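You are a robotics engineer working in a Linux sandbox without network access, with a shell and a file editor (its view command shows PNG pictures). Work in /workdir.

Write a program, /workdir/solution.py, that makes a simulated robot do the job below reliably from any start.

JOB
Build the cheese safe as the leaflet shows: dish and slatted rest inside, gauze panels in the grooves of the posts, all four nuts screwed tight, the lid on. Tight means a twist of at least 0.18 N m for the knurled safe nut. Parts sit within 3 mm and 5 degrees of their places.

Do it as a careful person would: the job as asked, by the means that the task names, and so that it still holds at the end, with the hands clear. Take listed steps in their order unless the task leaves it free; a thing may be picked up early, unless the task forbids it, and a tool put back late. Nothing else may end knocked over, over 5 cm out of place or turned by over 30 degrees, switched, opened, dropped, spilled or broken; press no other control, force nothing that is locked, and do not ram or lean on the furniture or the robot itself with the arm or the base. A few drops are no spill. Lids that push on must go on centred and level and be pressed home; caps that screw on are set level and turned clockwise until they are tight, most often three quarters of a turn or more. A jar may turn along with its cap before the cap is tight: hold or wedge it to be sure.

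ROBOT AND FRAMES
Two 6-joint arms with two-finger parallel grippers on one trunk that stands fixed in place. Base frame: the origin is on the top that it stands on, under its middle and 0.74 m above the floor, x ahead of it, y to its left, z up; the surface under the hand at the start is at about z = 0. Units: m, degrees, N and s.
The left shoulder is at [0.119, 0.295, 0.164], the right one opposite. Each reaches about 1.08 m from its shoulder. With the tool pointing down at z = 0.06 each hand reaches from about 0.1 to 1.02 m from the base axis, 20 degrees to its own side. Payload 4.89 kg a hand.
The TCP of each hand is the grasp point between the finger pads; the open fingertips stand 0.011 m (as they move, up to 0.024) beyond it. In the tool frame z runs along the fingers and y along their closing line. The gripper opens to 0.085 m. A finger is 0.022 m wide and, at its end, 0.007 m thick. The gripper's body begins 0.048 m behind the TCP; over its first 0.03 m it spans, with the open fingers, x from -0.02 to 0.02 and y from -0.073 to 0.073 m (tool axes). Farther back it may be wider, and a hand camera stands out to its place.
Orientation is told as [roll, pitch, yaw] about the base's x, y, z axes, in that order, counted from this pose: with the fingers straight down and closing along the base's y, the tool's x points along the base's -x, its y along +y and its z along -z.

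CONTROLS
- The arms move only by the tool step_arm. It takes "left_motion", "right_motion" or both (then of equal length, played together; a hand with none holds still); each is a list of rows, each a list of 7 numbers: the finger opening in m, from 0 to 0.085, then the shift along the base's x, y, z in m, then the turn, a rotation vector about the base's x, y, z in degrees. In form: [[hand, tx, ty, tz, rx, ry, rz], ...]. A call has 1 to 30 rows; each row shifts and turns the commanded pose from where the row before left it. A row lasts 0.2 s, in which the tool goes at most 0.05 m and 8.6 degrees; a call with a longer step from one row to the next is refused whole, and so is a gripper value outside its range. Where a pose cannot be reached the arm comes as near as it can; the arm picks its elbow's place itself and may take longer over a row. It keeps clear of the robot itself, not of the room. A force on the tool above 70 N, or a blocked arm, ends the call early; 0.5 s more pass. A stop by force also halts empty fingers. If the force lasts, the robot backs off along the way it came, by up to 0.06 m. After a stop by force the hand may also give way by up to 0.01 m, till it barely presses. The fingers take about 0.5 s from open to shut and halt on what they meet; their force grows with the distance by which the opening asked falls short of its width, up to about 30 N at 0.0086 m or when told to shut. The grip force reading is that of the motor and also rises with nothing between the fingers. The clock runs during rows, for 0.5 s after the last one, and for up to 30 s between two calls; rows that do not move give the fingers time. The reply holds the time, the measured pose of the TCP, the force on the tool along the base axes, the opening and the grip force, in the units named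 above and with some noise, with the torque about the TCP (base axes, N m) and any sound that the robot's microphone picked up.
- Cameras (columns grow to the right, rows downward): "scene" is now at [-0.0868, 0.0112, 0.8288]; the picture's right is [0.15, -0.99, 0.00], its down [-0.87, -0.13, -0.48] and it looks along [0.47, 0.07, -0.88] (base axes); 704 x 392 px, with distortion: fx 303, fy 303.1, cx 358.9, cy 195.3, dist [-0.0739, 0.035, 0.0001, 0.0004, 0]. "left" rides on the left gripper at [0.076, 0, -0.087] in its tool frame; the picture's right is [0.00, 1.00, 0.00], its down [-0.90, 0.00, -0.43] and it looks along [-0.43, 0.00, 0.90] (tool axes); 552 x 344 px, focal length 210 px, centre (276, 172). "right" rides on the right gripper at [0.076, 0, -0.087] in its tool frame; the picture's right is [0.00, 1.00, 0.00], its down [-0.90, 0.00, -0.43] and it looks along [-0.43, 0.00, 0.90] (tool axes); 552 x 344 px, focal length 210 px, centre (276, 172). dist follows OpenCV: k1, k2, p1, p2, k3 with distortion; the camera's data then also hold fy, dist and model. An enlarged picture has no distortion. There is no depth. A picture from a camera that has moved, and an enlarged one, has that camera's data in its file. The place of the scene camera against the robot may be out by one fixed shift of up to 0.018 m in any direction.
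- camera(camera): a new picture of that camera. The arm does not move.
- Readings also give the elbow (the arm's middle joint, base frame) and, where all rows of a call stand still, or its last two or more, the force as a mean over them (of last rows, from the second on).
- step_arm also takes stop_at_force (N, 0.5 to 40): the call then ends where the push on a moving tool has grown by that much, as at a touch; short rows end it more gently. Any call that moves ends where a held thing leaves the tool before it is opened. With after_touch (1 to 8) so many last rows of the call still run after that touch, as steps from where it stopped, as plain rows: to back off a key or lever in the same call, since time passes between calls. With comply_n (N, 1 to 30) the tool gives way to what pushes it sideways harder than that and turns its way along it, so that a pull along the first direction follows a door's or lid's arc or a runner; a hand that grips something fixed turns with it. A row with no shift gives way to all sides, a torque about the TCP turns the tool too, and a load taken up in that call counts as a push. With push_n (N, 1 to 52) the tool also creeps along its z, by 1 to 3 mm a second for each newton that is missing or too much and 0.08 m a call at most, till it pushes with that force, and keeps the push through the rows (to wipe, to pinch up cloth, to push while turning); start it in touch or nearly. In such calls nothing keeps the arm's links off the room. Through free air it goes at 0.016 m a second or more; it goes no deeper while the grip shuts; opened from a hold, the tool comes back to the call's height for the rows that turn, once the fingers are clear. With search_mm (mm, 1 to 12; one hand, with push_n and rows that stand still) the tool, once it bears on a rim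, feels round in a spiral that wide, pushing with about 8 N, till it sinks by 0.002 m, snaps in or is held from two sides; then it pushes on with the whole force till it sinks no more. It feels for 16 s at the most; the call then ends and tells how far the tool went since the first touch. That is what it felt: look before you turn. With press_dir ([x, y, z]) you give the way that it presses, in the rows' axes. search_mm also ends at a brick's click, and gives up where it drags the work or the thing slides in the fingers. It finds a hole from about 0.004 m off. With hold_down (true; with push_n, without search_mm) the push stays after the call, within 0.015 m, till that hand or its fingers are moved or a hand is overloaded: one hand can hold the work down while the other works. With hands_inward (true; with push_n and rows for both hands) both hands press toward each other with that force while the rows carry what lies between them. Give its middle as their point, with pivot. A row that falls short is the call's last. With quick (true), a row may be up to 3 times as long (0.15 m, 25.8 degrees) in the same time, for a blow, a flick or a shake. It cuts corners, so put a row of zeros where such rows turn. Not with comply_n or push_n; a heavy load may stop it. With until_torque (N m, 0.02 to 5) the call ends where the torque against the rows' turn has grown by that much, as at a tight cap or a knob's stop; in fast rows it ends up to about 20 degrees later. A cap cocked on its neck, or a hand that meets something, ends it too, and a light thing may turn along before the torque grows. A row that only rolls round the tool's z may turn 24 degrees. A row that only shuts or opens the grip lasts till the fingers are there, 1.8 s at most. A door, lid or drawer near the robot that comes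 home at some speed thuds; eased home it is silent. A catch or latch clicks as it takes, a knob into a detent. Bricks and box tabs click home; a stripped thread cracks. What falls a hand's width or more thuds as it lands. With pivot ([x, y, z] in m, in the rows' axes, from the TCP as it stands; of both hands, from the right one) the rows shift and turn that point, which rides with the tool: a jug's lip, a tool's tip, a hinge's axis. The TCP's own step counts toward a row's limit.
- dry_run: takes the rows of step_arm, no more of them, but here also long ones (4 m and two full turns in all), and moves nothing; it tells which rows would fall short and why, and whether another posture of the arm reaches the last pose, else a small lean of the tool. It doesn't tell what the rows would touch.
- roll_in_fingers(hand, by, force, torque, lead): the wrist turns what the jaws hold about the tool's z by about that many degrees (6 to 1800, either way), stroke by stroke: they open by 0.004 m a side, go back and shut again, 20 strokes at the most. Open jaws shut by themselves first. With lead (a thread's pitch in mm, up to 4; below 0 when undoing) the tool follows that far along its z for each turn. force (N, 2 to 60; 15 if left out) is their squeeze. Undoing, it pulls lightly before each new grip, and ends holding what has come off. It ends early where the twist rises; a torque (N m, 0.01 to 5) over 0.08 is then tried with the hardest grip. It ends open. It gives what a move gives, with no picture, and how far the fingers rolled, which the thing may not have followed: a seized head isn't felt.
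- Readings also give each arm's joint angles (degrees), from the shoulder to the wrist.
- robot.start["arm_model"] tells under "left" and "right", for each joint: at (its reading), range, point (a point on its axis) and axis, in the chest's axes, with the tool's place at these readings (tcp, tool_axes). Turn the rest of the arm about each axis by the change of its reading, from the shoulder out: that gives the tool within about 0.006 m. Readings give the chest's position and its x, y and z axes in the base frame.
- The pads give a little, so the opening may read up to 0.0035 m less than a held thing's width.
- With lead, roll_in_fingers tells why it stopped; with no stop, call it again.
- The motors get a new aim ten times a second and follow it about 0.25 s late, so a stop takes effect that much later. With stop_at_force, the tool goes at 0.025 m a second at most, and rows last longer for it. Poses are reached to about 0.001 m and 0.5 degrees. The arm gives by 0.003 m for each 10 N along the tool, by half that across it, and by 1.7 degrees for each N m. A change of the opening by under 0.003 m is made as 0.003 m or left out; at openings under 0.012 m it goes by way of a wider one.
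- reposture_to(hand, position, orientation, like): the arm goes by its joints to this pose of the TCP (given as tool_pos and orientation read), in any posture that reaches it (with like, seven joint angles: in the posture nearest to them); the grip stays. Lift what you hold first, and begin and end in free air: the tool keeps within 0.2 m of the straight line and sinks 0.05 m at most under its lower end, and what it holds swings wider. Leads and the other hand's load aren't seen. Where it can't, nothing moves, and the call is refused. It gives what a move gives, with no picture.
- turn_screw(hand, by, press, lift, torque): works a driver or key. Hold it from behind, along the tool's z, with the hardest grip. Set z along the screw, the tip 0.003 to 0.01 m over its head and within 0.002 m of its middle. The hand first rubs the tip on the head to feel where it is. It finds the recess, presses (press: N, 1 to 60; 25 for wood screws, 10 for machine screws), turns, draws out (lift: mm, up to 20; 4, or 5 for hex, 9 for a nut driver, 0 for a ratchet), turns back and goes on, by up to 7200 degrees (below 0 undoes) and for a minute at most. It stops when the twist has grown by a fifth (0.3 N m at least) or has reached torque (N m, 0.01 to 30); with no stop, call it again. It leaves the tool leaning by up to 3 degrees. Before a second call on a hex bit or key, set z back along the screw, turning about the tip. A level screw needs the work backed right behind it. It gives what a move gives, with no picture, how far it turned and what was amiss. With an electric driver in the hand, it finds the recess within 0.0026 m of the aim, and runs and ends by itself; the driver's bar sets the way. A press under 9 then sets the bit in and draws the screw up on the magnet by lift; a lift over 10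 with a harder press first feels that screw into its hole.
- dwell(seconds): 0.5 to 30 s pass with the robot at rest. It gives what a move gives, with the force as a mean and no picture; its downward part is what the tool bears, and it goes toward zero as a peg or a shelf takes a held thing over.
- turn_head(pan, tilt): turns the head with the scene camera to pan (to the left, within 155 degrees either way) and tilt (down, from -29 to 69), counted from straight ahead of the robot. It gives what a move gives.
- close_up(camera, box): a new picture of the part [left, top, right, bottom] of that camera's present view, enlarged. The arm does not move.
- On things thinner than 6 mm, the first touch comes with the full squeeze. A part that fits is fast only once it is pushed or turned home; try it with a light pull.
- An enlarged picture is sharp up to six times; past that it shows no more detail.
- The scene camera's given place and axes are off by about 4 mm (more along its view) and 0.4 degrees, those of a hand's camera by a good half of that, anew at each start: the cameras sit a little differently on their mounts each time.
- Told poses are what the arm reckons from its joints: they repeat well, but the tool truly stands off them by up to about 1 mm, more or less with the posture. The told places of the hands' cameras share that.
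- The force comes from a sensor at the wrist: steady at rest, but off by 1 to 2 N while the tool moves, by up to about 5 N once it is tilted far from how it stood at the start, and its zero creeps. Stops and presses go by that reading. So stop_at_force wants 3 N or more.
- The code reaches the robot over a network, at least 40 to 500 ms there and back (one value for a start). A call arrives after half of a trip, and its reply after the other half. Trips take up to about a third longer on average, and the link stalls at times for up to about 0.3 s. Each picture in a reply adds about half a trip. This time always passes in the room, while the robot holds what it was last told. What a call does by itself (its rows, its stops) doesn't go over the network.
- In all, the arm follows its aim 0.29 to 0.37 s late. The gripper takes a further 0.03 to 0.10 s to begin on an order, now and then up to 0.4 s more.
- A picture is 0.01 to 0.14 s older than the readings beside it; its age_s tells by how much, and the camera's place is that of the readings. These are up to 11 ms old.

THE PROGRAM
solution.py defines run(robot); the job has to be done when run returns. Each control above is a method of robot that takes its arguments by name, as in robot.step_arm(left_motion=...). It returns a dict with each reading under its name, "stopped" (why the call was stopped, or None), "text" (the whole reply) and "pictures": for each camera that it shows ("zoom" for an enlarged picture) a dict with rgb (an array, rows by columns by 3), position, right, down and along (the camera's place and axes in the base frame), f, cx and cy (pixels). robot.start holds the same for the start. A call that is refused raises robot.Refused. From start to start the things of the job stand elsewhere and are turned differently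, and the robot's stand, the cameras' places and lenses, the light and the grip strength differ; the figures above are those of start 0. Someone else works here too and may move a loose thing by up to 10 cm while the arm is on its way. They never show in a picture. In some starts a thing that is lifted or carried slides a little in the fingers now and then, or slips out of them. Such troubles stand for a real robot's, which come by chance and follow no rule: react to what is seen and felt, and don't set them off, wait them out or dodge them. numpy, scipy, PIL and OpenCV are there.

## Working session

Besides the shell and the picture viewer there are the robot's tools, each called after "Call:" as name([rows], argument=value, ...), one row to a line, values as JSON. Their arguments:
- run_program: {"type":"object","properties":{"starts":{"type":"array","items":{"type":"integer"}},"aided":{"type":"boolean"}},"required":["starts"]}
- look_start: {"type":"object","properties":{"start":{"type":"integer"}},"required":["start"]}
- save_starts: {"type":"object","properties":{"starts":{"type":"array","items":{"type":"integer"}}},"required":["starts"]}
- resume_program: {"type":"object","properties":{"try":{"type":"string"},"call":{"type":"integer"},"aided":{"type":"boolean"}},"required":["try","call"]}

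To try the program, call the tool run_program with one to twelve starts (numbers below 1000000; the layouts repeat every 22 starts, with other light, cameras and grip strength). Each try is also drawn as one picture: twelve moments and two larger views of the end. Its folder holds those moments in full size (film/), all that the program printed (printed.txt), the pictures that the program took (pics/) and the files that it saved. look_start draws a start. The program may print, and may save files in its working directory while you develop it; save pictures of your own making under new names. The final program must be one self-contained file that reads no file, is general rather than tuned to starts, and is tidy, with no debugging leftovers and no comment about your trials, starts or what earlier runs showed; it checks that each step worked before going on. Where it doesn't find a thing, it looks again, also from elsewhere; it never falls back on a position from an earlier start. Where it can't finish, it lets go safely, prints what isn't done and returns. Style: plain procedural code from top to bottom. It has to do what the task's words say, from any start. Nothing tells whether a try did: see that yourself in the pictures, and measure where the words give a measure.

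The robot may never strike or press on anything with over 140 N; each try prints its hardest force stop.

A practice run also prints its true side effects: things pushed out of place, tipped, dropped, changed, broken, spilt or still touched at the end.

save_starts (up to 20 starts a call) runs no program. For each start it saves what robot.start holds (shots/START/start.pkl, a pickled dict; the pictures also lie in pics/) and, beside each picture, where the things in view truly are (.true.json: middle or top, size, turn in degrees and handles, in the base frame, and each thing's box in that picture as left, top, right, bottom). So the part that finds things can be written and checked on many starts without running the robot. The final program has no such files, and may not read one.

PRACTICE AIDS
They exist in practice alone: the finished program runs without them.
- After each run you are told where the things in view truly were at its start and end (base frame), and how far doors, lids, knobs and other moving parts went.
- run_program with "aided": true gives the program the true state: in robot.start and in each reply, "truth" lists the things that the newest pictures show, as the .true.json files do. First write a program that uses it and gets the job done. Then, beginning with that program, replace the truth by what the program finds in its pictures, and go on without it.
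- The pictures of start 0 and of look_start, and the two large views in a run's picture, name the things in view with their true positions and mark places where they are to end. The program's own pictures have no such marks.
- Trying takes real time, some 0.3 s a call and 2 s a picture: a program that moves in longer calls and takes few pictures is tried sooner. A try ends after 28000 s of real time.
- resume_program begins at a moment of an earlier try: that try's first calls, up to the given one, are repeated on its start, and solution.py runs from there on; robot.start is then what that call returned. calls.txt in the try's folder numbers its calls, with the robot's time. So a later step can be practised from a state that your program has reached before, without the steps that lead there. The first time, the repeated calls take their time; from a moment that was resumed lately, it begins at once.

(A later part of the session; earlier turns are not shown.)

```bash
cd /workdir && cat src/a_head.py src/b_shapes.py src/c_arm.py
```

```text
"""Builds the cheese safe: dish, rest, posts, panels, top frame, nuts and lid, in the leaflet's order.

Every part is found and measured with the hand cameras by fitting its known edges to the pictures.
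Poses are 4 x 4 matrices in the base frame; lengths are in metres and angles in degrees.
"""
import heapq
import itertools

import cv2
import numpy as np
from scipy.spatial.transform import Rotation

HANDS = ("left", "right")
OTHER = {"left": "right", "right": "left"}
SIDE = {"left": 1.0, "right": -1.0}
X, Y, Z = np.eye(3)
DOWN = np.diag([-1.0, 1.0, -1.0])
OPEN = 0.085

# The state of the job: the robot, its last readings, and the things as they were last seen.
now = {}
things = {}


class Trouble(Exception):
    """A step could not be done."""


# ---------------------------------------------------------------- poses

def unit(v):
    v = np.asarray(v, float)
    return v / np.maximum(np.linalg.norm(v, axis=-1, keepdims=True), 1e-12)


def turn(vector):
    return Rotation.from_rotvec(np.asarray(vector, float), degrees=True).as_matrix()


def turn_vector(R):
    return Rotation.from_matrix(R).as_rotvec(degrees=True)


def pose(position=(0, 0, 0), R=None, yaw=0.0):
    T = np.eye(4)
    T[:3, :3] = turn(yaw * Z) if R is None else R
    T[:3, 3] = position
    return T


def inverse(T):
    return pose(-T[:3, :3].T @ T[:3, 3], T[:3, :3].T)


def apply(T, points):
    return np.asarray(points, float) @ T[:3, :3].T + T[:3, 3]


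def shifted(T, by):
    return pose(T[:3, 3] + by, T[:3, :3])


def raised(T, by):
    return shifted(T, by * Z)


def wrap(angle, period=360.0):
    return (angle + period / 2) % period - period / 2


def yaw_of(T):
    return np.degrees(np.arctan2(T[1, 0], T[0, 0]))


def tilt_of(T):
    return np.degrees(np.arccos(np.clip(T[2, 2], -1, 1)))


def swing(a, b):
    """The shortest turn that takes the direction a to b."""
    axis = np.cross(a, b)
    if np.linalg.norm(axis) < 1e-9:
        axis = np.cross(a, Y if abs(a[1]) < 0.9 else X)
    return turn(unit(axis) * np.degrees(np.arctan2(np.linalg.norm(np.cross(a, b)), np.dot(a, b))))


def pointing(yaw, lean=0.0):
    """Tool axes for fingers down; a positive lean moves the wrist away from the camera's side."""
    return turn(yaw * Z) @ turn(lean * Y) @ DOWN


def apart(A, B):
    """The distance and the angle between two poses."""
    return np.linalg.norm(A[:3, 3] - B[:3, 3]), np.linalg.norm(turn_vector(A[:3, :3] @ B[:3, :3].T))


# ---------------------------------------------------------------- the parts of the kit
# A part's origin is the middle of its underside. Its solids are boxes and upright cylinders; its
# edges are what the cameras fit: straight lines, level rings, and the outlines of round barrels.

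BASE_TOP, SEAT, ROD_TOP = 0.020, 0.015, 0.159
CORNERS = [(0.095, 0.062), (-0.095, 0.062), (-0.095, -0.062), (0.095, -0.062)]
POST_H, PANEL_H, FRAME_H, NUT_H, DISH_H, REST_H = 0.116, 0.109, 0.012, 0.017, 0.019, 0.044
LID_PLUG, TRAY_TOP = 0.009, 0.008
PITCH, NUT_REST, STROKE, TWISTS = 0.001, 0.0053, 310.0, (0.28, 0.28, 0.25, 0.22, 0.21)
PANELS, ROUND = ("long", "short"), ("dish", "nut")


def box(x, y, hx, hy, z0, z1):
    return [x, y, (z0 + z1) / 2, hx, hy, (z1 - z0) / 2, 0]


def cylinder(x, y, radius, z0, z1):
    return [x, y, (z0 + z1) / 2, radius, radius, (z1 - z0) / 2, 1]


def outline(points):
    return [(points[i - 1], points[i]) for i in range(len(points))]


def rectangle(x, y, hx, hy, z):
    return outline([(x + a * hx, y + b * hy, z) for a, b in ((1, 1), (-1, 1), (-1, -1), (1, -1))])


def box_edges(x, y, hx, hy, z0, z1):
    uprights = [((x + a * hx, y + b * hy, z0), (x + a * hx, y + b * hy, z1)) for a in (-1, 1) for b in (-1, 1)]
    return rectangle(x, y, hx, hy, z0) + rectangle(x, y, hx, hy, z1) + uprights


def skin(solids, count=160):
    """Points scattered over the faces of these solids."""
    chance = np.random.default_rng(0)
    solids = np.array(solids, float)
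    areas = solids[:, [4, 3, 3]] * solids[:, [5, 5, 4]] * (1, 1, 3)
    which, axis = np.divmod(chance.choice(areas.size, count, p=areas.ravel() / areas.sum()), 3)
    local = chance.uniform(-0.8, 0.8, (count, 3))
    local[np.arange(count), axis] = chance.choice((-1, 1), count)
    is_round = solids[which, 6] > 0
    local[is_round, :2] = unit(local[is_round, :2]) * np.where(axis[is_round] == 2, 0.65, 1.0)[:, None]
    return solids[which, :3] + local * solids[which, 3:6]


def shape(solids, lines=(), rings=(), barrels=(), spacing=0.003, colour=None, painted=None):
    points, tangents = [np.zeros((0, 3))], [np.zeros((0, 3))]
    for a, b in lines:
        a, b = np.array(a), np.array(b)
        length = np.linalg.norm(b - a)
        count = int(np.clip(length / spacing, 3, 24))
        margin = min(0.0015 / length, 0.3)
        points.append(a + np.linspace(margin, 1 - margin, count)[:, None] * (b - a))
        tangents.append(np.tile(unit(b - a), (count, 1)))
    for x, y, radius, z in rings:
        a = np.linspace(0, 2 * np.pi, int(np.clip(2 * np.pi * radius / spacing, 16, 48)), endpoint=False)
        points.append(np.c_[x + radius * np.cos(a), y + radius * np.sin(a), 0 * a + z])
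        tangents.append(np.c_[-np.sin(a), np.cos(a), 0 * a])
    return {"solids": np.array(solids, float), "points": np.vstack(points), "tangents": np.vstack(tangents),
            "barrels": list(barrels), "colour": colour, "faces": skin(painted or solids)}


def merged(parts):
    """One shape of several parts that stand square to each other; the first of them gives its colour."""
    solids, points, tangents, barrels, faces = [], [], [], [], []
    for kind, T in parts:
        model = SHAPES[kind]
        sizes = model["solids"][:, [4, 3, 5, 6] if abs(T[0, 1]) > 0.7 else [3, 4, 5, 6]]
        solids.append(np.c_[apply(T, model["solids"][:, :3]), sizes])
        points.append(apply(T, model["points"]))
        tangents.append(model["tangents"] @ T[:3, :3].T)
        barrels += [(x + T[0, 3], y + T[1, 3], r, z0 + T[2, 3], z1 + T[2, 3]) for x, y, r, z0, z1 in model["barrels"]]
        if model["colour"] == SHAPES[parts[0][0]]["colour"]:
            faces.append(apply(T, model["faces"]))
    return {"solids": np.vstack(solids), "points": np.vstack(points), "tangents": np.vstack(tangents),
            "barrels": barrels, "colour": SHAPES[parts[0][0]]["colour"], "faces": np.vstack(faces)}


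def base_shape():
    lines = rectangle(0, 0, 0.1148, 0.0818, BASE_TOP - 0.0003)
    for x, y in CORNERS:
        lines += rectangle(x, y, 0.0126, 0.0126, BASE_TOP)
    for x in (-0.068, 0.068):
        lines += rectangle(x, 0, 0.0055, 0.0446, BASE_TOP)
    rods = [cylinder(x, y, 0.003, SEAT, ROD_TOP) for x, y in CORNERS]
    plate = [box(0, 0, 0.115, 0.082, 0, BASE_TOP)]
    return shape(plate + rods, lines, [(0, 0, 0.0216, BASE_TOP)], [(x, y, 0.003, 0.10, 0.153) for x, y in CORNERS],
                 spacing=0.004, colour="wood", painted=plate)


def dish_shape():
    rim = [cylinder(0.0196 * np.cos(a), 0.0196 * np.sin(a), 0.0008, DISH_H - 0.0005, DISH_H) for a in np.arange(24) * np.pi / 12]
    return shape([cylinder(0, 0, 0.021, 0, DISH_H)], rings=[(0, 0, 0.0208, DISH_H), (0, 0, 0.0183, DISH_H), (0, 0, 0.0205, 0.001)],
                 barrels=[(0, 0, 0.021, 0.003, 0.016)], spacing=0.002, colour="white", painted=rim)


def rest_shape():
    solids, lines = [], []
    for y in (0, -0.036, 0.036):
        solids.append(box(0, y, 0.078, 0.009, 0.036, REST_H))
        lines += box_edges(0, y, 0.0778, 0.0089, 0.0362, REST_H - 0.0002)
    for x in (-0.068, 0.068):
        solids.append(box(x, 0, 0.005, 0.044, 0, 0.036))
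        lines += box_edges(x, 0, 0.0049, 0.0438, 0.0002, 0.0358)
    return shape(solids, lines, spacing=0.004, colour="wood")


def post_shape():
    """The grooves face along +x and +y."""
    w, g, d = 0.0118, 0.0035, 0.007
    plan = [(-w, -w), (w, -w), (w, -g), (d, -g), (d, g), (w, g), (w, w), (g, w), (g, d), (-g, d), (-g, w), (-w, w)]
    lines = outline([(x, y, POST_H - 0.0003) for x, y in plan])
    lines += [(a, b) for a, b in outline([(x, y, 0.0003) for x, y in plan]) if w in np.abs(np.add(a, b) / 2)]
    lines += [((x, y, 0.002), (x, y, POST_H - 0.002)) for x, y in plan if w in (abs(x), abs(y))]
    return shape([box(0, 0, 0.012, 0.012, 0, POST_H)], lines, [(0, 0, 0.0036, POST_H)], spacing=0.0015, colour="wood")


def panel_shape(length):
    h, stile, rail = length / 2, 0.016, 0.014
    lines = box_edges(0, 0, h - 0.0002, 0.003, 0.0002, PANEL_H - 0.0002)
    for y in (-0.003, 0.003):
        lines += outline([(h - stile, y, rail), (stile - h, y, rail), (stile - h, y, PANEL_H - rail), (h - stile, y, PANEL_H - rail)])
    bars = [box(s * (h - stile / 2), 0, stile / 2, 0.003, 0, PANEL_H) for s in (-1, 1)]
    bars += [box(0, 0, h, 0.003, z, z + rail) for z in (0, PANEL_H - rail)]
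    return shape([box(0, 0, h, 0.003, 0, PANEL_H)], lines, colour="green", painted=bars)


def frame_shape():
    solids = [box(0, y, 0.113, 0.0175, 0, FRAME_H) for y in (-0.0625, 0.0625)]
    solids += [box(x, 0, 0.019, 0.045, 0, FRAME_H) for x in (-0.094, 0.094)]
    lines = box_edges(0, 0, 0.1128, 0.0798, 0.0002, FRAME_H - 0.0002) + box_edges(0, 0, 0.075, 0.045, 0, FRAME_H)
    return shape(solids, lines, [(x, y, 0.0036, FRAME_H) for x, y in CORNERS], spacing=0.004, colour="wood")


def nut_shape():
    rings = [(0.0124, NUT_H), (0.0131, 0.0158), (0.0131, 0.0052), (0.0097, 0), (0.0043, NUT_H), (0.0043, 0)]
    return shape([cylinder(0, 0, 0.0132, 0.005, NUT_H), cylinder(0, 0, 0.0097, 0, 0.005)], rings=[(0, 0, *ring) for ring in rings],
                 barrels=[(0, 0, 0.0133, 0.006, 0.015), (0, 0, 0.0097, 0.001, 0.004)], spacing=0.0015, colour="brass")


def lid_shape():
    plate, plug = box(0, 0, 0.081, 0.051, LID_PLUG, 0.014), box(0, 0, 0.074, 0.044, 0, LID_PLUG)
    knob = [cylinder(0, 0, 0.013, 0.028, 0.044), cylinder(0, 0, 0.008, 0.014, 0.028)]
    return shape([plate, plug] + knob, box_edges(0, 0, 0.0808, 0.0508, LID_PLUG + 0.0002, 0.0138), [(0, 0, 0.011, 0.014)],
                 [(0, 0, 0.013, 0.030, 0.040)], spacing=0.004, colour="green", painted=[plate])


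SHAPES = {
    "base": base_shape(), "dish": dish_shape(), "rest": rest_shape(), "post": post_shape(), "long": panel_shape(0.175),
    "short": panel_shape(0.109), "frame": frame_shape(), "nut": nut_shape(), "lid": lid_shape(),
    "tray": shape([box(0, 0, 0.14, 0.135, 0, TRAY_TOP)]),
    "leaflet": shape([box(0.025 * k, 0, 0.0125, 0.22, 0, 0.036 * (k + 1)) for k in range(8)]),
    "beyond": shape([box(x + 0.25, y - 0.6, 0.25, 0.6, -0.1, 0.155) for x, y in ((0, 0.25), (0.015, 0.32), (0.04, 0.41), (0.075, 0.6))]),
    "table": shape([box(0.35, 0, 0.6, 1.0, -0.1, 0)]),
    "mast": shape([cylinder(0, 0, 0.075, 0, 0.9)]),
}

# The parts that are the same when they are turned over, and that turn.
OVERTURNS = {"post": pose(POST_H * Z, turn(180 * unit(X + Y))), "long": pose(PANEL_H * Z, turn(180 * X)),
             "short": pose(PANEL_H * Z, turn(180 * X)), "frame": pose(FRAME_H * Z, turn(180 * X))}
NUT_TURNED_OVER = pose((NUT_H + 0.005) * Z, turn(180 * X))

# How the panels and posts stand in their rack.
RACK = [("long", pose((x, 0, TRAY_TOP), yaw=90)) for x in (0.045, 0.11)]
RACK += [("short", pose((-0.025, y, TRAY_TOP), yaw=90)) for y in (-0.069, 0.069)]
RACK += [("post", pose((-0.105, y, TRAY_TOP), yaw=90)) for y in (-0.099, -0.033, 0.033, 0.099)]
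SHAPES["rack"] = merged(RACK)


def note(name, kind, T):
    things[name] = {"kind": kind, "pose": T}

# ---------------------------------------------------------------- the arms' shape and clearance

WRIST, OFFSET, UPPER, FORE, SHOULDER_Z = 0.2423, 0.134, 0.425, 0.392, 0.164
ROLL_LIMIT, MARGIN = 171.0, 0.016
WATCH = {"left": (70, 60), "right": (-48, -60)}


def tip_reach(width):
    """How far the fingertips stand beyond the TCP at this opening."""
    return 0.0244 - 0.0572 * (1 - np.sqrt(1 - (width / 0.1144 - 0.087) ** 2))


def posture(hand, T):
    """Where the arm's joints stand for this tool pose, or None when it is out of reach."""
    side, foot = SIDE[hand], now["foot"][hand]
    wrist = T[:3, 3] - WRIST * T[:3, 2]
    span = np.hypot(*(wrist - foot)[:2])
    if span < OFFSET + 0.012:
        return None
    pan = np.arctan2(wrist[1] - foot[1], wrist[0] - foot[0]) + side * np.arcsin(OFFSET / span)
    out, across = np.array([np.cos(pan), np.sin(pan), 0]), np.array([-np.sin(pan), np.cos(pan), 0])
    link = np.cross(T[:3, 2], across)
    if np.linalg.norm(link) < 0.3:
        return None
    link = unit(link)
    heel = wrist - 0.1 * link
    r, h = (heel - foot) @ out, heel[2] - SHOULDER_Z
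    reach = np.hypot(r, h)
    if not 0.15 < reach < 0.80:
        return None
    lift = np.arctan2(h, r) + np.arccos((UPPER ** 2 + reach ** 2 - FORE ** 2) / (2 * UPPER * reach))
    if not -15 < np.degrees(lift) < 170:
        return None
    shoulder = foot + SHOULDER_Z * Z
    return {"pan": np.degrees(pan), "inward": -side * across, "shoulder": shoulder, "wrist": wrist, "heel": heel,
            "elbow": shoulder + UPPER * (np.cos(lift) * out + np.sin(lift) * Z),
            "roll": np.degrees(np.arctan2(-link @ T[:3, 1], -link @ T[:3, 0]))}


def beads(a, b, radius, count):
    """Spheres in a row, each as x, y, z and radius."""
    return np.c_[np.linspace(a, b, count), np.full(count, radius)]


def hand_spheres(width):
    tip, w = tip_reach(width), width / 2
    spheres = [beads((0, 0, -0.24), (0, 0, -0.12), 0.041, 6), beads((0, -0.02, -0.085), (0, 0.02, -0.085), 0.026, 3),
               beads((0, -0.008, -0.066), (0, 0.008, -0.066), 0.02, 2), beads((-0.045, 0, -0.103), (0.08, 0, -0.1), 0.021, 6)]
    for s in (-1, 1):
        for x in (-0.0075, 0, 0.0075):
            spheres.append(beads((x, s * (w + 0.0035), tip - 0.0035), (x, s * (w + 0.0035), tip - 0.009), 0.0037, 2))
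        for x in (-0.005, 0.005):
            spheres.append(beads((x, s * (w + 0.0063), tip - 0.012), (x, s * (w + 0.0063), tip - 0.04), 0.0068, 5))
            spheres.append(beads((x, s * (w + 0.018), tip - 0.052), (x, s * (0.054 + 0.1 * w), -0.058 - 0.5 * w), 0.013, 4))
    return np.vstack(spheres)


def moved(T, spheres):
    return np.c_[apply(T, spheres[:, :3]), spheres[:, 3]]


def arm_spheres(p):
    """The shoulder with the upper arm, and the rest of the arm up to the wrist."""
    s, e, n = p["shoulder"], p["elbow"], p["inward"]
    upper = [beads(s, s + 0.155 * n, 0.062, 7), beads(s + 0.138 * n, e + 0.138 * n, 0.052, 12),
             beads(s - 0.12 * Z, s - 0.04 * Z, 0.072, 3)]
    lower = [beads(e + 0.15 * n, e, 0.062, 4), beads(e, p["heel"] - 0.127 * n, 0.043, 12),
             beads(p["heel"] - 0.15 * n, p["heel"], 0.044, 5), beads(p["heel"], p["wrist"], 0.046, 4)]
    return np.vstack(upper), np.vstack(lower)


def part_spheres(kind):
    """Spheres that fill a part's solids."""
    spheres = []
    for solid in SHAPES[kind]["solids"]:
        radius = min(solid[3:6].min(), 0.012)
        half = solid[3:6] - radius
        axes = [np.linspace(-h, h, int(np.ceil(2 * h / 0.016)) + 1) for h in half]
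        grid = np.stack(np.meshgrid(*axes), -1).reshape(-1, 3)
        if solid[6]:
            grid[:, :2] *= np.minimum(half[0] / (np.hypot(grid[:, :1], grid[:, 1:2]) + 1e-9), 1)
        spheres.append(np.c_[grid + solid[:3], np.full(len(grid), radius)])
    return np.vstack(spheres)


def sphere_gap(a, b):
    return (np.linalg.norm(a[:, None, :3] - b[None, :, :3], axis=2) - a[:, 3:] - b[:, 3]).min()


def placed(solids, T):
    """Solids at a pose: their axes, middles, half sizes, and which of them are round."""
    return np.tile(T[:3, :3], (len(solids), 1, 1)), apply(T, solids[:, :3]), solids[:, 3:6], solids[:, 6] > 0


def solids_of(names):
    each = [placed(SHAPES[things[name]["kind"]]["solids"], things[name]["pose"]) for name in names]
    return [np.concatenate(column) for column in zip(placed(np.zeros((0, 7)), np.eye(4)), *each)]


def solid_gap(spheres, solids):
    axes, middle, half, is_round = solids
    if not len(middle):
        return 1.0
    local = np.abs((spheres[None, :, :3] - middle[:, None]) @ axes)
    local[is_round, :, 0] = np.hypot(local[is_round, :, 0], local[is_round, :, 1])
    local[is_round, :, 1] = -1
    out = local - half[:, None]
    return (np.linalg.norm(np.maximum(out, 0), axis=2) + np.minimum(out.max(2), 0) - spheres[:, 3]).min()


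def clearance(hand, poses, width=None, ignore=(), load=True):
    """The least gap between the arm, with what it holds, and everything else, over these poses."""
    held = now["held"][hand]
    solids = solids_of([n for n in things if n not in ignore and n not in [h and h["name"] for h in now["held"].values()]])
    mine = hand_spheres(now["width"][hand] if width is None else width)
    cargo = moved(held["pose"], part_spheres(things[held["name"]]["kind"])) if held and load else np.zeros((0, 4))
    other = OTHER[hand]
    others = moved(tool(other), hand_spheres(OPEN))
    if posture(other, tool(other)):
        others = np.vstack([others, *arm_spheres(posture(other, tool(other)))])
    least = 1.0
    for T in poses:
        p = posture(hand, T)
        if p is None or abs(p["roll"]) > ROLL_LIMIT:
            return -1.0
        upper, lower = arm_spheres(p)
        end = moved(T, np.vstack([mine, cargo]))
        everything = np.vstack([upper[:-3], lower, end])
        least = min(least, solid_gap(everything, solids), sphere_gap(end, upper) - 0.005,
                    sphere_gap(everything, others) - 0.02)
        if least < -0.02:
            break
    return least


# ---------------------------------------------------------------- moving

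def take_in(reply):
    if "left_tool_pos" in reply:
        now["reply"] = reply
        for hand, held in now["held"].items():
            if held:
                things[held["name"]]["pose"] = tool(hand) @ held["pose"]
    return reply


def tool(hand):
    reply = now["reply"]
    R = Rotation.from_euler("xyz", reply[hand + "_orientation"], degrees=True).as_matrix()
    return pose(reply[hand + "_tool_pos"], R @ DOWN)


def opening(hand):
    return now["reply"][hand + "_grip_width"]


def force(hand):
    return np.array(now["reply"][hand + "_force"])


def is_holding(hand):
    held = now["held"][hand]
    return held is not None and abs(opening(hand) + 0.0008 - held["width"]) < 0.0035


def rows_for(hand, poses):
    """The rows that take the tool through these poses, from where it stands."""
    return [[now["grip"][hand], *(B[:3, 3] - A[:3, 3]).tolist(), *turn_vector(B[:3, :3] @ A[:3, :3].T).tolist()]
            for A, B in zip([tool(hand)] + poses, poses)]


def send(hand, poses, still=2, **options):
    """Plays the poses as rows. Returns False when the call was stopped."""
    rows = rows_for(hand, poses) + [[now["grip"][hand], 0, 0, 0, 0, 0, 0]] * still
    for first in range(0, len(rows), 30):
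        stopped = take_in(now["robot"].step_arm(**{hand + "_motion": rows[first:first + 30]}, **options))["stopped"]
        if now["held"][hand] and not is_holding(hand):
            name, now["held"][hand] = now["held"][hand]["name"], None
            log("SLIP", name, state(hand), stopped and stopped[:60], now["reply"].get("sound"))
            raise Trouble("the %s slipped out of the fingers" % name)
        if stopped:
            log("STOP", stopped[:90] if "as was asked" in stopped else "HARD " + stopped, state(hand), now["reply"].get("sound") or "")
            return False
    return True


def paced(curve, step, angle, ease=True):
    """Poses along a curve on 0 to 1, at most this far apart, with a soft start and end."""
    marks = np.linspace(0, 1, 13)
    probes = [curve(t) for t in marks]
    cost = [max(d / step, a / angle, 1e-9) for d, a in (apart(A, B) for A, B in zip(probes, probes[1:]))]
    total = np.r_[0, np.cumsum(cost)]
    count = int(np.ceil(total[-1]))
    weights = [0.5] + [1.0] * (count - 1) + [0.5] if ease and total[-1] > 0.5 else [1.0] * count
    return [curve(t) for t in np.interp(np.cumsum(weights) / sum(weights) * total[-1], total, marks)]


def line(A, B, step=0.04, angle=7.5, ease=True):
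    spin = turn_vector(B[:3, :3] @ A[:3, :3].T)
    return paced(lambda t: pose(A[:3, 3] + t * (B[:3, 3] - A[:3, 3]), turn(t * spin) @ A[:3, :3]), step, angle, ease)


def arc(hand, A, B):
    """The way from A to B round the arm's foot, turning the hand the way that its last joint allows."""
    foot, ends = now["foot"][hand], []
    for T in (A, B):
        p = posture(hand, T)
        if p is None:
            return None
        upright = swing(T[:3, 2], -Z) @ T[:3, :3] @ DOWN
        guess = p["pan"] + p["roll"]
        yaw = guess + wrap(yaw_of(upright) - guess)
        x, y, _ = p["wrist"] - foot
        ends.append(np.r_[np.hypot(x, y), np.arctan2(y, x), T[2, 3], yaw, turn_vector(turn(-yaw * Z) @ T[:3, :3] @ DOWN)])

    def curve(t):
        v = ends[0] + t * (ends[1] - ends[0])
        R = turn(v[3] * Z) @ turn(v[4:]) @ DOWN
        place = foot + v[0] * np.array([np.cos(v[1]), np.sin(v[1]), 0]) + WRIST * R[:, 2]
        return pose((place[0], place[1], v[2]), R)
    return paced(curve, 0.045, 8.2)


def shortfall(hand, way, ends, enough):
    """By how much a way misses its margin; near a cramped end the margin is no wider than the room there."""
    worst, least = 0.0, min([0.009] + [room - 0.002 for _, room in ends])
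    halves = [pose((P[:3, 3] + Q[:3, 3]) / 2, turn(turn_vector(Q[:3, :3] @ P[:3, :3].T) / 2) @ P[:3, :3]) for P, Q in zip(way, way[1:])]
    for T in way[::-1] + halves:
        margin = min([MARGIN] + [room - 0.002 + 0.25 * np.hypot(*(T - end)[:2, 3]) for end, room in ends])
        room = clearance(hand, [T])
        worst = max(worst, margin - room if room > least else 1.0)
        if worst > enough:
            break
    return worst


def route(hand, goal, start=None):
    """The lowest clear way to the goal: up, across and down. None when there is none."""
    start = tool(hand) if start is None else start
    ends = [(T, clearance(hand, [T])) for T in (start, goal)]
    if ends[1][1] < 0:
        return None
    low = min(start[2, 3], goal[2, 3])
    heights = [(start[2, 3], goal[2, 3])] + [(max(z, start[2, 3]), max(z, goal[2, 3])) for z in np.arange(low + 0.04, 0.5, 0.04)]
    best = (MARGIN, None)
    for za, zb in heights:
        A, B = raised(start, za - start[2, 3]), raised(goal, zb - goal[2, 3])
        across = arc(hand, A, B)
        if across is not None:
            way = (line(start, A) if za > start[2, 3] else []) + across + (line(B, goal) if zb > goal[2, 3] else [])
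            best = min(best, (shortfall(hand, [start] + way, ends, best[0]), way), key=lambda b: b[0])
            if best[0] <= 0:
                break
    return best[1]


def is_taken(hand, way):
    """Whether the robot itself would take this way to its end."""
    way = way[::-1][::len(way) // 28 + 1][::-1]
    return "fall short" not in now["robot"].dry_run(**{hand + "_motion": rows_for(hand, way)})["text"]


def travel(hand, goal, way=None):
    way = way or route(hand, goal)
    if way is None:
        raise Trouble("the %s arm has no clear way" % hand)
    arrived = send(hand, way)
    distance, angle = apart(tool(hand), goal)
    if not arrived or distance > 0.006 or angle > 2.5:
        raise Trouble("the %s arm did not arrive" % hand)


def creep(hand, goal, step=0.001, limit=4.0):
    """Moves in a straight line. Returns False where the tool touched something on the way."""
    return send(hand, line(tool(hand), goal, step, 1.0, ease=False), stop_at_force=limit)


def lift_clear(hand):
    """Raises the hand, and what it holds, straight up until it is free of everything."""
    heights = np.arange(0.035, 0.2, 0.02)
    rise = next((h for h in heights if clearance(hand, [raised(tool(hand), h)]) > 0.002), heights[0])
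    creep(hand, raised(tool(hand), rise), 0.005, 15.0)


def site():
    """The free ground between the trays, where both arms reach all of the safe."""
    return np.array([0.41, (things["rack"]["pose"][1, 3] + things["tray"]["pose"][1, 3]) / 2, 0])


def park(hand):
    """Takes an arm out of the other's way; where it can, so that its camera watches the site from the side."""
    goals = [viewpoint(site() + 0.15 * Z, 0.44, yaw, 52) for yaw in WATCH[hand]]
    goals += [pose((0.5, site()[1] + SIDE[hand] * aside, 0.37), DOWN) for aside in (0.4, 0.35, 0.3, 0.25, 0.2, 0.15)]
    for goal in goals:
        way = clearance(hand, [goal]) > 0.015 and route(hand, goal)
        if way and is_taken(hand, way):
            return travel(hand, goal, way)


def work_with(hand):
    if now["working"] != hand:
        park(OTHER[hand])
        now["working"] = hand


def set_grip(hand, width):
    now["grip"][hand] = float(np.clip(width, 0, OPEN))
    send(hand, [], still=1)
    now["width"][hand] = opening(hand)


def begin(robot):
    things.clear()
    SHAPES["safe"] = SHAPES["base"]
    now.clear()
    now.update(robot=robot, reply=robot.start, held=dict.fromkeys(HANDS), grip=dict.fromkeys(HANDS, OPEN),
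               width=dict.fromkeys(HANDS, OPEN), mount={hand: np.eye(4) for hand in HANDS}, built={}, working=None)
    now["first seen"] = {}
    chest = np.array(robot.start["chest position"]) * (1, 1, 0)
    now["foot"] = {hand: chest + robot.start["arm_model"][hand]["point"][0] for hand in HANDS}
    note("mast", "mast", pose(chest - 0.02 * X))
    note("table", "table", np.eye(4))
```

```bash
cd /workdir && cat src/d_see.py
```

```text
# ---------------------------------------------------------------- pictures

CAMERA = pose((0.0755, 0, -0.0872), np.c_[(0, 1, 0), (-0.9026, 0, -0.4305), (-0.4305, 0, 0.9026)])
FOCAL, COLUMNS, ROWS = 210.3, 552, 344

# Colours as log brightness, log red over green and log green over blue, counted from the table's: middle and spread.
COLOURS = {
    "wood": ((-0.60, 0.24, 0.26), (0.60, 0.08, 0.14)),
    "green": ((-0.50, -0.22, 0.13), (0.65, 0.08, 0.13)),
    "white": ((-0.15, -0.02, -0.06), (0.40, 0.07, 0.09)),
    "brass": ((-1.05, 0.24, 0.68), (0.80, 0.15, 0.19)),
    "blue": ((-1.00, -0.65, -0.60), (0.80, 0.35, 0.28)),
}


def hand_solids():
    """Boxes round the fingers and the bodies of both grippers, as they stand."""
    each = []
    for hand in HANDS:
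        w, tip = opening(hand) / 2, tip_reach(opening(hand))
        rows = [box(0, 0, 0.022, 0.042, -0.11, -0.047), cylinder(0, 0, 0.04, -0.28, -0.11)]
        for s in (-1, 1):
            rows += [box(0, s * (w + 0.0035), 0.012, 0.0043, tip - 0.04, tip + 0.001),
                     box(0, s * (w + 0.0065), 0.0095, 0.0075, tip - 0.04, tip - 0.004),
                     box(0, s * (w + 0.015), 0.017, 0.018, tip - 0.062, tip - 0.036),
                     box(0, s * (w / 2 + 0.036), 0.021, w / 2 + 0.03, -0.1, tip - 0.052)]
        each.append(placed(np.array(rows), tool(hand)))
    return [np.concatenate(column) for column in zip(*each)]


def as_picture(hand, shot):
    return {"hand": hand, "told": pose(shot["position"], np.c_[shot["right"], shot["down"], shot["along"]]),
            "f": shot["f"], "centre": np.array([shot["cx"], shot["cy"]]) - 0.5, "hands": hand_solids(),
            "log": np.log(shot["rgb"].astype(np.float32) + 8), "blurred": {}}


def picture(hand, points=None, most=5.0):
    """A new picture from a hand's camera, enlarged as far as it still shows these points."""
    if points is not None:
        local = apply(inverse(tool(hand) @ CAMERA @ now["mount"][hand]), points)
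        size = np.array([COLUMNS, ROWS])
        uv = np.clip(FOCAL * local[:, :2] / np.maximum(local[:, 2:], 0.02) + size / 2, 0, size)
        half = size / 2 * max(((uv.max(0) - uv.min(0)) / size).max(), 1 / most)
        if half[0] < 0.45 * COLUMNS:
            middle = np.clip((uv.max(0) + uv.min(0)) / 2, half, size - half)
            frame = [int(round(v)) for v in (*(middle - half), *(middle + half))]
            return as_picture(hand, now["robot"].close_up(camera=hand, box=frame)["pictures"]["zoom"])
    return as_picture(hand, now["robot"].camera(camera=hand)["pictures"][hand])


def bounds(kind, T, margin):
    """The corners of a box round a part."""
    solids = SHAPES[kind]["solids"]
    low, high = (solids[:, :3] - solids[:, 3:6]).min(0) - margin, (solids[:, :3] + solids[:, 3:6]).max(0) + margin
    return apply(T, np.stack(np.meshgrid(*np.c_[low, high]), -1).reshape(-1, 3))


def middle_of(kind, T):
    return bounds(kind, T, 0).mean(0)


def size_of(kind):
    """The radius of a sphere round a part."""
    return np.linalg.norm(SHAPES[kind]["points"] - middle_of(kind, np.eye(4)), axis=1).max()


def viewpoint(target, distance, yaw, lean, above=0.25):
    """The tool pose from which the camera has the target at this distance, clear of the fingers."""
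    R = pointing(yaw, lean)
    return pose(target - R @ apply(CAMERA, distance * unit([0, -above, 1])), R)


def camera_of(pic):
    return pic["told"] @ now["mount"][pic["hand"]]


def project(pic, points):
    local = apply(inverse(camera_of(pic)), points)
    return pic["f"] * local[..., :2] / np.maximum(local[..., 2:], 1e-3) + pic["centre"]


def on_plane(pic, uv, z):
    """The points at height z that these pixels show."""
    C = camera_of(pic)
    uv = (np.asarray(uv, float) - pic["centre"]) / pic["f"]
    rays = np.concatenate([uv, np.ones_like(uv[..., :1])], -1) @ C[:3, :3].T
    return C[:3, 3] + rays * ((z - C[2, 3]) / np.minimum(rays[..., 2:], -1e-3))


def in_frame(uv, margin=2):
    return (uv[..., 0] > margin) & (uv[..., 0] < COLUMNS - 1 - margin) & (uv[..., 1] > margin) & (uv[..., 1] < ROWS - 1 - margin)


def sample(image, uv):
    return cv2.remap(image, uv.astype(np.float32), None, cv2.INTER_LINEAR, borderMode=cv2.BORDER_REPLICATE)


def blurred(pic, sigma):
    if sigma not in pic["blurred"]:
        pic["blurred"][sigma] = cv2.GaussianBlur(pic["log"], (0, 0), sigma)
    return pic["blurred"][sigma]


def first_hit(eye, points, solids):
    """For each point, the share of the way to it at which a ray from the eye first meets a solid; 1 where it meets none."""
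    axes, middle, half, is_round = solids
    half = (half - 0.0006)[:, None]
    origin = (eye - middle)[:, None] @ axes
    ray = (points - eye)[None] @ axes + 1e-12
    near, far = np.minimum((-half - origin) / ray, (half - origin) / ray), np.maximum((-half - origin) / ray, (half - origin) / ray)
    a, b = (ray[..., :2] ** 2).sum(2), (ray[..., :2] * origin[..., :2]).sum(2)
    root = b * b - a * ((origin[..., :2] ** 2).sum(2) - half[..., 0] ** 2)
    near[is_round, :, 0] = np.where(root > 0, (-b - np.sqrt(np.abs(root))) / a, 9)[is_round]
    far[is_round, :, 0] = ((-b + np.sqrt(np.abs(root))) / a)[is_round]
    near, far = near.max(2), far.min(2)
    return np.where((near < far) & (far > 0), near, 1.0).min(0, initial=1.0)


def hidden(eye, points, solids):
    """Which of these points the solids hide from the eye."""
    return first_hit(eye, points, solids) < 1


def obstacles(ignore):
    """The solids that may hide something."""
    return solids_of([name for name in things if name not in ignore and len(SHAPES[things[name]["kind"]]["points"])])


def in_sight(kind, T, pic, others, points):
    """Which points of a part are in the picture and not hidden by the part itself, the fingers or the others."""
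    seen = in_frame(project(pic, points), 4)
    for solids in (placed(SHAPES[kind]["solids"], T), pic["hands"], others):
        seen[seen] = ~hidden(camera_of(pic)[:3, 3], points[seen], solids)
    return seen


# ---------------------------------------------------------------- fitting a part's edges

def edges_in_view(kind, T, pic, others, keep=None):
    """The edge points of a part that this picture can show, and for each the direction across its edge."""
    model, eye = SHAPES[kind], camera_of(pic)[:3, 3]
    points, tangents = [model["points"]], [model["tangents"]]
    for x, y, radius, z0, z1 in model["barrels"]:
        to_eye = (apply(inverse(T), eye) - (x, y, 0)) * (1, 1, 0)
        lean = radius / max(np.linalg.norm(to_eye), radius * 1.01)
        heights = np.linspace(z0, z1, int(np.clip((z1 - z0) / 0.002, 3, 12)))
        for s in (-1, 1):
            rim = (x, y, 0) + radius * (lean * unit(to_eye) + s * np.sqrt(1 - lean ** 2) * np.cross(Z, unit(to_eye)))
            points.append(rim + heights[:, None] * Z)
            tangents.append(np.tile(Z, (len(heights), 1)))
    points, tangents = np.vstack(points), np.vstack(tangents)
    if keep is not None:
        points, tangents = points[keep(points)], tangents[keep(points)]
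    points, tangents = apply(T, points), tangents @ T[:3, :3].T
    across = np.cross(unit(points - eye), tangents)
    seen = in_sight(kind, T, pic, others, points) & (np.linalg.norm(across, axis=1) > 0.12)
    return points[seen], unit(across[seen])


def edge_profiles(pic, points, across, reach):
    """How strong an edge the picture shows at each offset from each point; also the offsets and a pixel's size."""
    eye = camera_of(pic)
    pixel = np.median((points - eye[:3, 3]) @ eye[:3, 2]) / pic["f"]
    sigma = 0.8 if reach < 14 * pixel else 1.6
    step = max(0.6 * sigma * pixel, reach / 45)
    count = int(np.ceil(max(reach, 3 * pixel) / step)) + 2
    offsets = np.arange(-count, count + 1) * step
    along = np.cross(across, unit(points - eye[:3, 3]))
    line_points = points[:, None] + offsets[None, :, None] * across[:, None]
    colour = sum(sample(blurred(pic, sigma), project(pic, line_points + k * pixel * along[:, None])) for k in (-1.5, 0, 1.5)) / 3
    slope = np.gradient(colour, axis=1) * (sigma + 0.8) * pixel / step
    brightness = slope.mean(2, keepdims=True)
    strength = np.sqrt(brightness[..., 0] ** 2 + 2 * ((slope - brightness) ** 2).sum(2))
    return strength * in_frame(project(pic, line_points)), offsets, pixel


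def edge_peaks(strength, offsets, count=4):
    """The clearest few edges on each profile: their offsets, and weights from 0 to 1."""
    before, here, after = strength[:, :-2], strength[:, 1:-1], strength[:, 2:]
    floor = np.percentile(strength, 30, axis=1)[:, None]
    height = np.where((here > before) & (here >= after), np.maximum(here - floor, 0), 0)
    where = offsets[1:-1] + 0.5 * (offsets[1] - offsets[0]) * (before - after) / np.minimum(before + after - 2 * here, -1e-9)
    best = np.argsort(-height, axis=1)[:, :count]
    height, where = np.take_along_axis(height, best, 1), np.take_along_axis(where, best, 1)
    return np.where(height > 0, where, 1.0), height ** 2 / (height ** 2 + 0.04 ** 2) * np.sqrt(height / (height[:, :1] + 1e-9))


def nudged(T, step, pivot):
    """The pose after a small shift and turn (radians) about the pivot."""
    R = Rotation.from_rotvec(step[3:6]).as_matrix()
    return pose(pivot + step[:3] + R @ (T[:3, 3] - pivot), R @ T[:3, :3])


def fit(kind, T, pics, slack, about=None, axes=None, ignore=(), keep=None, calibrate=False):
    """Fits a part's edges to the pictures. Returns its pose and the share of its edges that were found.

    slack says how far the first guess may be off: three shifts and three turns, along the given axes and about the
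    given point. With calibrate, the camera's seat on its hand is fitted too.
    """
    others = obstacles(ignore)
    pivot = middle_of(kind, T) if about is None else np.array(about)
    spread = np.kron(np.eye(2), np.eye(3) if axes is None else axes) * np.r_[slack[:3], np.radians(slack[3:])]
    spread = np.block([[spread, np.zeros((6, 6))],
                       [np.zeros((6, 6)), np.diag([0.003] * 3 + [0.006] * 3) * (1 if calibrate else 1e-4)]])
    hand, total, share = pics[0]["hand"], np.zeros(12), 0.0
    chance = np.random.default_rng(0)
    for stage, reach in enumerate((None, 0.005, 0.0025, 0.0015, 0.0015)):
        views = []
        for pic in pics:
            points, across = edges_in_view(kind, T, pic, others, keep)
            if len(points) >= 8:
                C = camera_of(pic)
                effect = np.c_[across, np.cross(points - pivot, across), -across @ C[:3, :3],
                               -np.cross(points - C[:3, 3], across) @ C[:3, :3]] @ spread
                views.append((pic, points, across, effect))
        if not views:
            return T, 0.0
        effect = np.vstack([view[3] for view in views])
        if stage == 0:
            reach = min(2.2 * np.percentile(np.linalg.norm(effect, axis=1), 90), 0.02)
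            step = best_guess(views, reach, chance) if reach > 0.003 else np.zeros(12)
        else:
            profiles = [edge_profiles(pic, points, across, reach) for pic, points, across, _ in views]
            peaks = [edge_peaks(strength, offsets) for strength, offsets, _ in profiles]
            where, weight = np.vstack([p[0] for p in peaks]), np.vstack([p[1] for p in peaks])
            pixel = np.concatenate([np.full(len(p[0]), p[2]) for p in profiles])
            tolerance = np.hypot(reach / 5, 0.6 * pixel)[:, None]
            step = np.zeros(12)
            for _ in range(6):
                match = weight * np.exp(-0.5 * ((where - (effect @ step)[:, None]) / tolerance) ** 2)
                belief = match / (match.sum(1, keepdims=True) + 0.15) / (3 * tolerance) ** 2
                step = np.linalg.solve(effect.T @ (belief.sum(1)[:, None] * effect) + np.eye(12),
                                       effect.T @ (belief * where).sum(1) - total)
            share = found_share(match.max(1), effect[:, :6])
        total += step
        T = nudged(T, spread[:6, :6] @ step[:6], pivot)
        pivot = pivot + spread[:3, :6] @ step[:6]
        if calibrate:
            now["mount"][hand] = now["mount"][hand] @ nudged(np.eye(4), spread[6:, 6:] @ step[6:], np.zeros(3))
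    return T, share


def found_share(found, effect):
    """The share of the edges that were found, marked down where those that fix one direction are missing."""
    floor = 4e-6 * np.eye(6)
    weakest = np.linalg.eigvals(np.linalg.solve(effect.T @ effect + floor, effect.T @ (found[:, None] * effect) + found.mean() * floor))
    now["weak"] = "%.2f %.2f %d" % (found.mean(), weakest.real.min(), len(found))  # dev
    return np.sqrt(found.mean() * max(weakest.real.min(), 0))


def best_guess(views, reach, chance):
    """Of many small changes of a pose, the one that lays most edge points on edges of the pictures."""
    tables = []
    for pic, points, across, effect in views:
        pick = slice(None, None, 1 + len(points) * len(views) // 260)
        strength, offsets, _ = edge_profiles(pic, points[pick], across[pick], reach)
        strength = np.maximum(strength - np.percentile(strength, 40, axis=1)[:, None], 0)
        tables.append((strength ** 2 / (strength ** 2 + 0.05 ** 2), offsets, effect[pick]))
    guesses = np.zeros((1, 12))
    for scatter, blur in ((1.0, 0.0012), (0.35, 0.0007), (0.12, 0.0004), (0.05, 0.0003)):
        guesses = np.vstack([guesses, guesses[chance.integers(len(guesses), size=2500)] + scatter * chance.normal(size=(2500, 12))])
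        score, count = 0.0, 0
        for table, offsets, effect in tables:
            step = offsets[1] - offsets[0]
            table = cv2.GaussianBlur(table.astype(np.float32), (0, 1), blur / step)
            index = np.clip(np.round((guesses @ effect.T - offsets[0]) / step).astype(int), 0, len(offsets) - 1)
            score, count = score + table[np.arange(len(table)), index].sum(1), count + len(table)
        guesses = guesses[np.argsort(-(score / count - 0.003 * (guesses ** 2).sum(1)))[:25]]
    return guesses[0]


# ---------------------------------------------------------------- finding a part on the table

def tints(pic):
    """The picture's colours, counted from the table's."""
    if "tints" not in pic:
        log = blurred(pic, 0.8)
        tint = np.dstack([log.mean(2), log[..., 0] - log[..., 1], log[..., 1] - log[..., 2]])
        if pic["f"] < 1.05 * FOCAL:
            places = on_plane(pic, np.dstack(np.meshgrid(np.arange(0, COLUMNS, 4), np.arange(0, ROWS, 4))), 0)
            near = tint[::4, ::4][(np.abs(places[..., 0] - 0.33) < 0.33) & (np.abs(places[..., 1] - 0.05) < 0.65)]
            warm = near[(near[:, 1] > 0.02) & (near[:, 2] > 0.04) & (near[:, 2] < 0.45)]
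            if len(warm) > 800:
                now["table", pic["hand"]] = np.median(warm[warm[:, 0] > np.percentile(warm[:, 0], 55)], axis=0)
        pic["tints"] = tint - np.float32(now.get(("table", pic["hand"]), (5.0, 0.17, 0.22)))
    return pic["tints"]


def likeness(pic, colour):
    middle, spread = COLOURS[colour]
    return np.exp(-0.5 * (((tints(pic) - middle) / spread) ** 2).sum(2)).astype(np.float32)


def depths(pic, solids):
    """For each pixel, how far ahead of the camera it meets these solids, up to a metre."""
    coarse = np.dstack(np.meshgrid(np.arange(2, COLUMNS, 4), np.arange(2, ROWS, 4)))
    ends = apply(camera_of(pic), np.dstack([(coarse - pic["centre"]) / pic["f"], np.ones(coarse.shape[:2])]))
    return cv2.resize(np.float32([first_hit(camera_of(pic)[:3, 3], row, solids) for row in ends]), (COLUMNS, ROWS))


def ground_grid(pic, area, z, cell):
    """Points of a level grid over the area, where they lie in the picture, and which of them it shows."""
    xs, ys = np.arange(area[0], area[1], cell), np.arange(area[2], area[3], cell)
    points = np.dstack([*np.meshgrid(xs, ys, indexing="ij"), np.full((len(xs), len(ys)), z)])
    uv = project(pic, points)
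    return points, uv, in_frame(uv) & (sample(depths(pic, pic["hands"]), uv) > 0.9)


def search(kind, pic, area, resting, yaws, count=3):
    """The likeliest poses of a part that rests in the area (x from, x to, y from, y to), from one picture."""
    model = SHAPES[kind]
    points, tangents = apply(resting, model["points"]), model["tangents"] @ resting[:3, :3].T
    face = apply(resting, model["faces"])
    top = face[:, 2].max()
    face = face[face[:, 2] > top - 0.001][:40]
    level = np.flatnonzero((np.abs(tangents[:, 2]) < 0.3) & (np.abs(points[:, 2] - top) < 0.002))
    pick = level[np.linspace(0, len(level) - 1, min(len(level), 90)).astype(int)]
    points, tangents = points[pick], tangents[pick]
    radius = np.hypot(points[:, 0], points[:, 1]).max()
    cell = np.clip(radius / 45, 0.001, 0.003)
    pad = int(radius / cell) + 3
    grid, uv, shown = ground_grid(pic, np.array(area) + np.array([-1, 1, -1, 1]) * pad * cell, top, cell)
    flat = cv2.GaussianBlur(sample(blurred(pic, 0.8), uv), (0, 0), 0.7)
    gx, gy = np.gradient(flat, axis=(0, 1))
    slopes = [np.linalg.norm(gx * np.cos(a) + gy * np.sin(a), axis=2) for a in np.radians(np.arange(12) * 15)]
    edges = []
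    for k in range(12):
        strength = np.maximum(slopes[k] - slopes[k - 6], 0) * shown
        edges.append(cv2.GaussianBlur(np.float32(strength / (strength + 0.05)), (0, 0), 0.9))
    paint = np.float32(sample(likeness(pic, model["colour"]), uv) * shown)
    size = np.array(shown.shape) - 2 * pad

    def gathered(maps, offsets):
        return sum(m[pad + i:pad + i + size[0], pad + j:pad + j + size[1]] for m, (i, j) in zip(maps, offsets)) / len(offsets)

    best, best_yaw = np.zeros(size, np.float32), np.zeros(size)
    for yaw in yaws:
        R = turn(yaw * Z)
        sector = np.round((np.degrees(np.arctan2(tangents[:, 1], tangents[:, 0])) + yaw + 90) / 15).astype(int) % 12
        score = gathered([edges[k] for k in sector], np.round((points @ R.T)[:, :2] / cell).astype(int))
        score = score * (0.1 + gathered([paint] * len(face), np.round((face @ R.T)[:, :2] / cell).astype(int)))
        best_yaw[score > best] = yaw
        best = np.maximum(best, score)
    found = []
    for _ in range(count):
        i, j = np.unravel_index(best.argmax(), best.shape)
        found.append(pose(grid[pad + i, pad + j] * (1, 1, 0), yaw=best_yaw[i, j]) @ resting)
        cv2.circle(best, (int(j), int(i)), int(0.015 / cell), 0, -1)
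    return found


def colour_share(kind, T, pic, ignore=()):
    """How much of the part's faces has its colour in the picture."""
    points = apply(T, SHAPES[kind]["faces"])
    points = points[in_sight(kind, T, pic, obstacles(ignore), points)]
    if len(points) < 5:
        return 0.0
    return np.mean(sample(likeness(pic, SHAPES[kind]["colour"]), project(pic, points)[None]) > 0.08)



# ---------------------------------------------------------------- finding a part that may lie any way up

LOOKS = Rotation.random(300, random_state=0).as_matrix()[:, 0]
LANDINGS = np.array([turn(vector) for vector in (0 * X, 180 * X, 90 * X, -90 * X, 90 * Y, -90 * Y)])


def probes(kind):
    """A few of a part's edge points with their tangents and of its face points, and from which directions each shows."""
    model = SHAPES[kind]
    pick = np.linspace(0, len(model["points"]) - 1, 70).astype(int)
    points, body = np.vstack([model["points"][pick], model["faces"][:50]]), placed(model["solids"], np.eye(4))
    shows = np.array([~hidden(look, points, body) for look in LOOKS])
    return np.float32(points - middle_of(kind, np.eye(4))), np.float32(model["tangents"][pick]), shows


def clues(pic, colour, depth, blur):
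    """For each pixel: the direction of the edges near it as a doubled angle, the part's colour, and the known depth."""
    gy, gx = np.gradient(blurred(pic, max(0.8, blur / 3)), axis=(0, 1))
    xx, yy, xy = (cv2.GaussianBlur((a * b).sum(2), (0, 0), blur) for a, b in ((gx, gx), (gy, gy), (gx, gy)))
    strength = xx + yy + 0.004 / blur ** 2
    paint = cv2.GaussianBlur(np.float32(likeness(pic, colour) > 0.08), (0, 0), blur)
    return np.float32(np.dstack([(yy - xx) / strength, -2 * xy / strength, 2 * paint - 1, depth]))


def agreement(marks, turns, middles, pic, maps):
    """How well a picture bears out each of many poses of a part."""
    points, tangents, shows = marks
    C, edges = camera_of(pic), len(tangents)
    R, t = np.float32(C[:3, :3].T @ turns), np.float32(apply(inverse(C), middles))
    local = R @ points.T + t[:, :, None]
    rays = local[:, :2] / np.maximum(local[:, 2:], 0.02)
    found = sample(maps, pic["f"] * rays.transpose(0, 2, 1) + pic["centre"])
    seen = shows[(-(t[:, None] @ R)[:, 0] @ LOOKS.T).argmax(1)] & (local[:, 2] < found[..., 3] - 0.002)
    seen &= in_frame(pic["f"] * rays.transpose(0, 2, 1) + pic["centre"])
    along = R @ tangents.T
    u, v = (along[:, :2] - rays[..., :edges] * along[:, 2:]).transpose(1, 0, 2)
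    match = (found[:, :edges, 0] * (u * u - v * v) + found[:, :edges, 1] * 2 * u * v) / (u * u + v * v + 0.05)
    return (((match - 0.15) * seen[:, :edges]).sum(1) / (seen[:, :edges].sum(1) + 0.3 * edges)
            + 0.4 * (found[:, edges:, 2] * seen[:, edges:]).sum(1) / (seen[:, edges:].sum(1) + 15))


def hunt(kind, pics, place, radius, ignore):
    """The likeliest pose of a part that lies near a place, any way up, on the table or on the known things."""
    marks, chance = probes(kind), np.random.default_rng(0)
    solids = solids_of([name for name in things if name not in ignore and things[name]["kind"] != "cloth"])
    known = [np.minimum(depths(pic, solids), np.where(depths(pic, pic["hands"]) < 0.9, 0, 1)) for pic in pics]
    across = np.arange(-radius - 0.12, radius + 0.12, 0.005)
    ground = np.dstack([*np.meshgrid(place[0] + across, place[1] + across), np.zeros((len(across), len(across)))])
    floor = np.float32([100 * (1 - first_hit(place * (1, 1, 0) + 100 * Z, row, solids)) for row in ground])
    size, number = size_of(kind), 30000
    lean = chance.normal(size=(number, 3)) * (1, 1, 0) * chance.choice((2, 8, 30), (number, 1))
    turns = turn(chance.uniform(0, 360, (number, 1)) * Z) @ turn(lean) @ LANDINGS[chance.integers(6, size=number)]
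    middles = place + chance.uniform(-radius, radius, (number, 3))
    for stage, blur in enumerate((0.006, 0.006, 0.004, 0.004, 0.0025, 0.0025, 0.0015, 0.0015, 0.001)):
        blur = min(blur, size / 5)
        if stage:
            parent = np.r_[np.arange(len(turns)), chance.integers(len(turns), size=5000)]
            scatter = blur * chance.uniform(0.2, 1.5, (len(parent), 1)) * (np.arange(len(parent)) >= len(turns))[:, None]
            turns = turn(np.degrees(1.3 * scatter / size) * chance.normal(size=(len(parent), 3))) @ turns[parent]
            middles = middles[parent] + scatter * chance.normal(size=(len(parent), 3))
        spots = (turns @ marks[0].T).transpose(0, 2, 1)
        resting = (sample(floor, (spots[..., :2] + middles[:, None, :2] - place[:2] - across[0]) / 0.005) - spots[..., 2])
        middles[:, 2] = np.clip(middles[:, 2], np.percentile(resting, 90, axis=1) - 0.004, resting.max(1) + 0.01)
        score = 0
        for pic, depth in zip(pics, known):
            maps = clues(pic, SHAPES[kind]["colour"], depth, max(blur * pic["f"] / np.linalg.norm(camera_of(pic)[:3, 3] - place), 1.0))
            score = score + agreement(marks, turns, middles, pic, maps)
        best = distinct(score, turns, middles, 1.5 * blur + 0.002, size, 240 // (stage + 1))
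        turns, middles = turns[best], middles[best]
        now["hunt"] = score[best] / len(pics)  # dev
    return pose(middles[0], turns[0]) @ pose(-middle_of(kind, np.eye(4)))


def distinct(score, turns, middles, gap, size, count):
    """The numbers of the best poses, leaving out those that are close to a better one."""
    order, best = np.argsort(-score)[:3000], []
    features = np.c_[middles, size * turns[:, :, 2]]
    while len(order) and len(best) < count:
        best.append(order[0])
        order = order[np.linalg.norm(features[order] - features[order[0]], axis=1) > gap]
    return best
```

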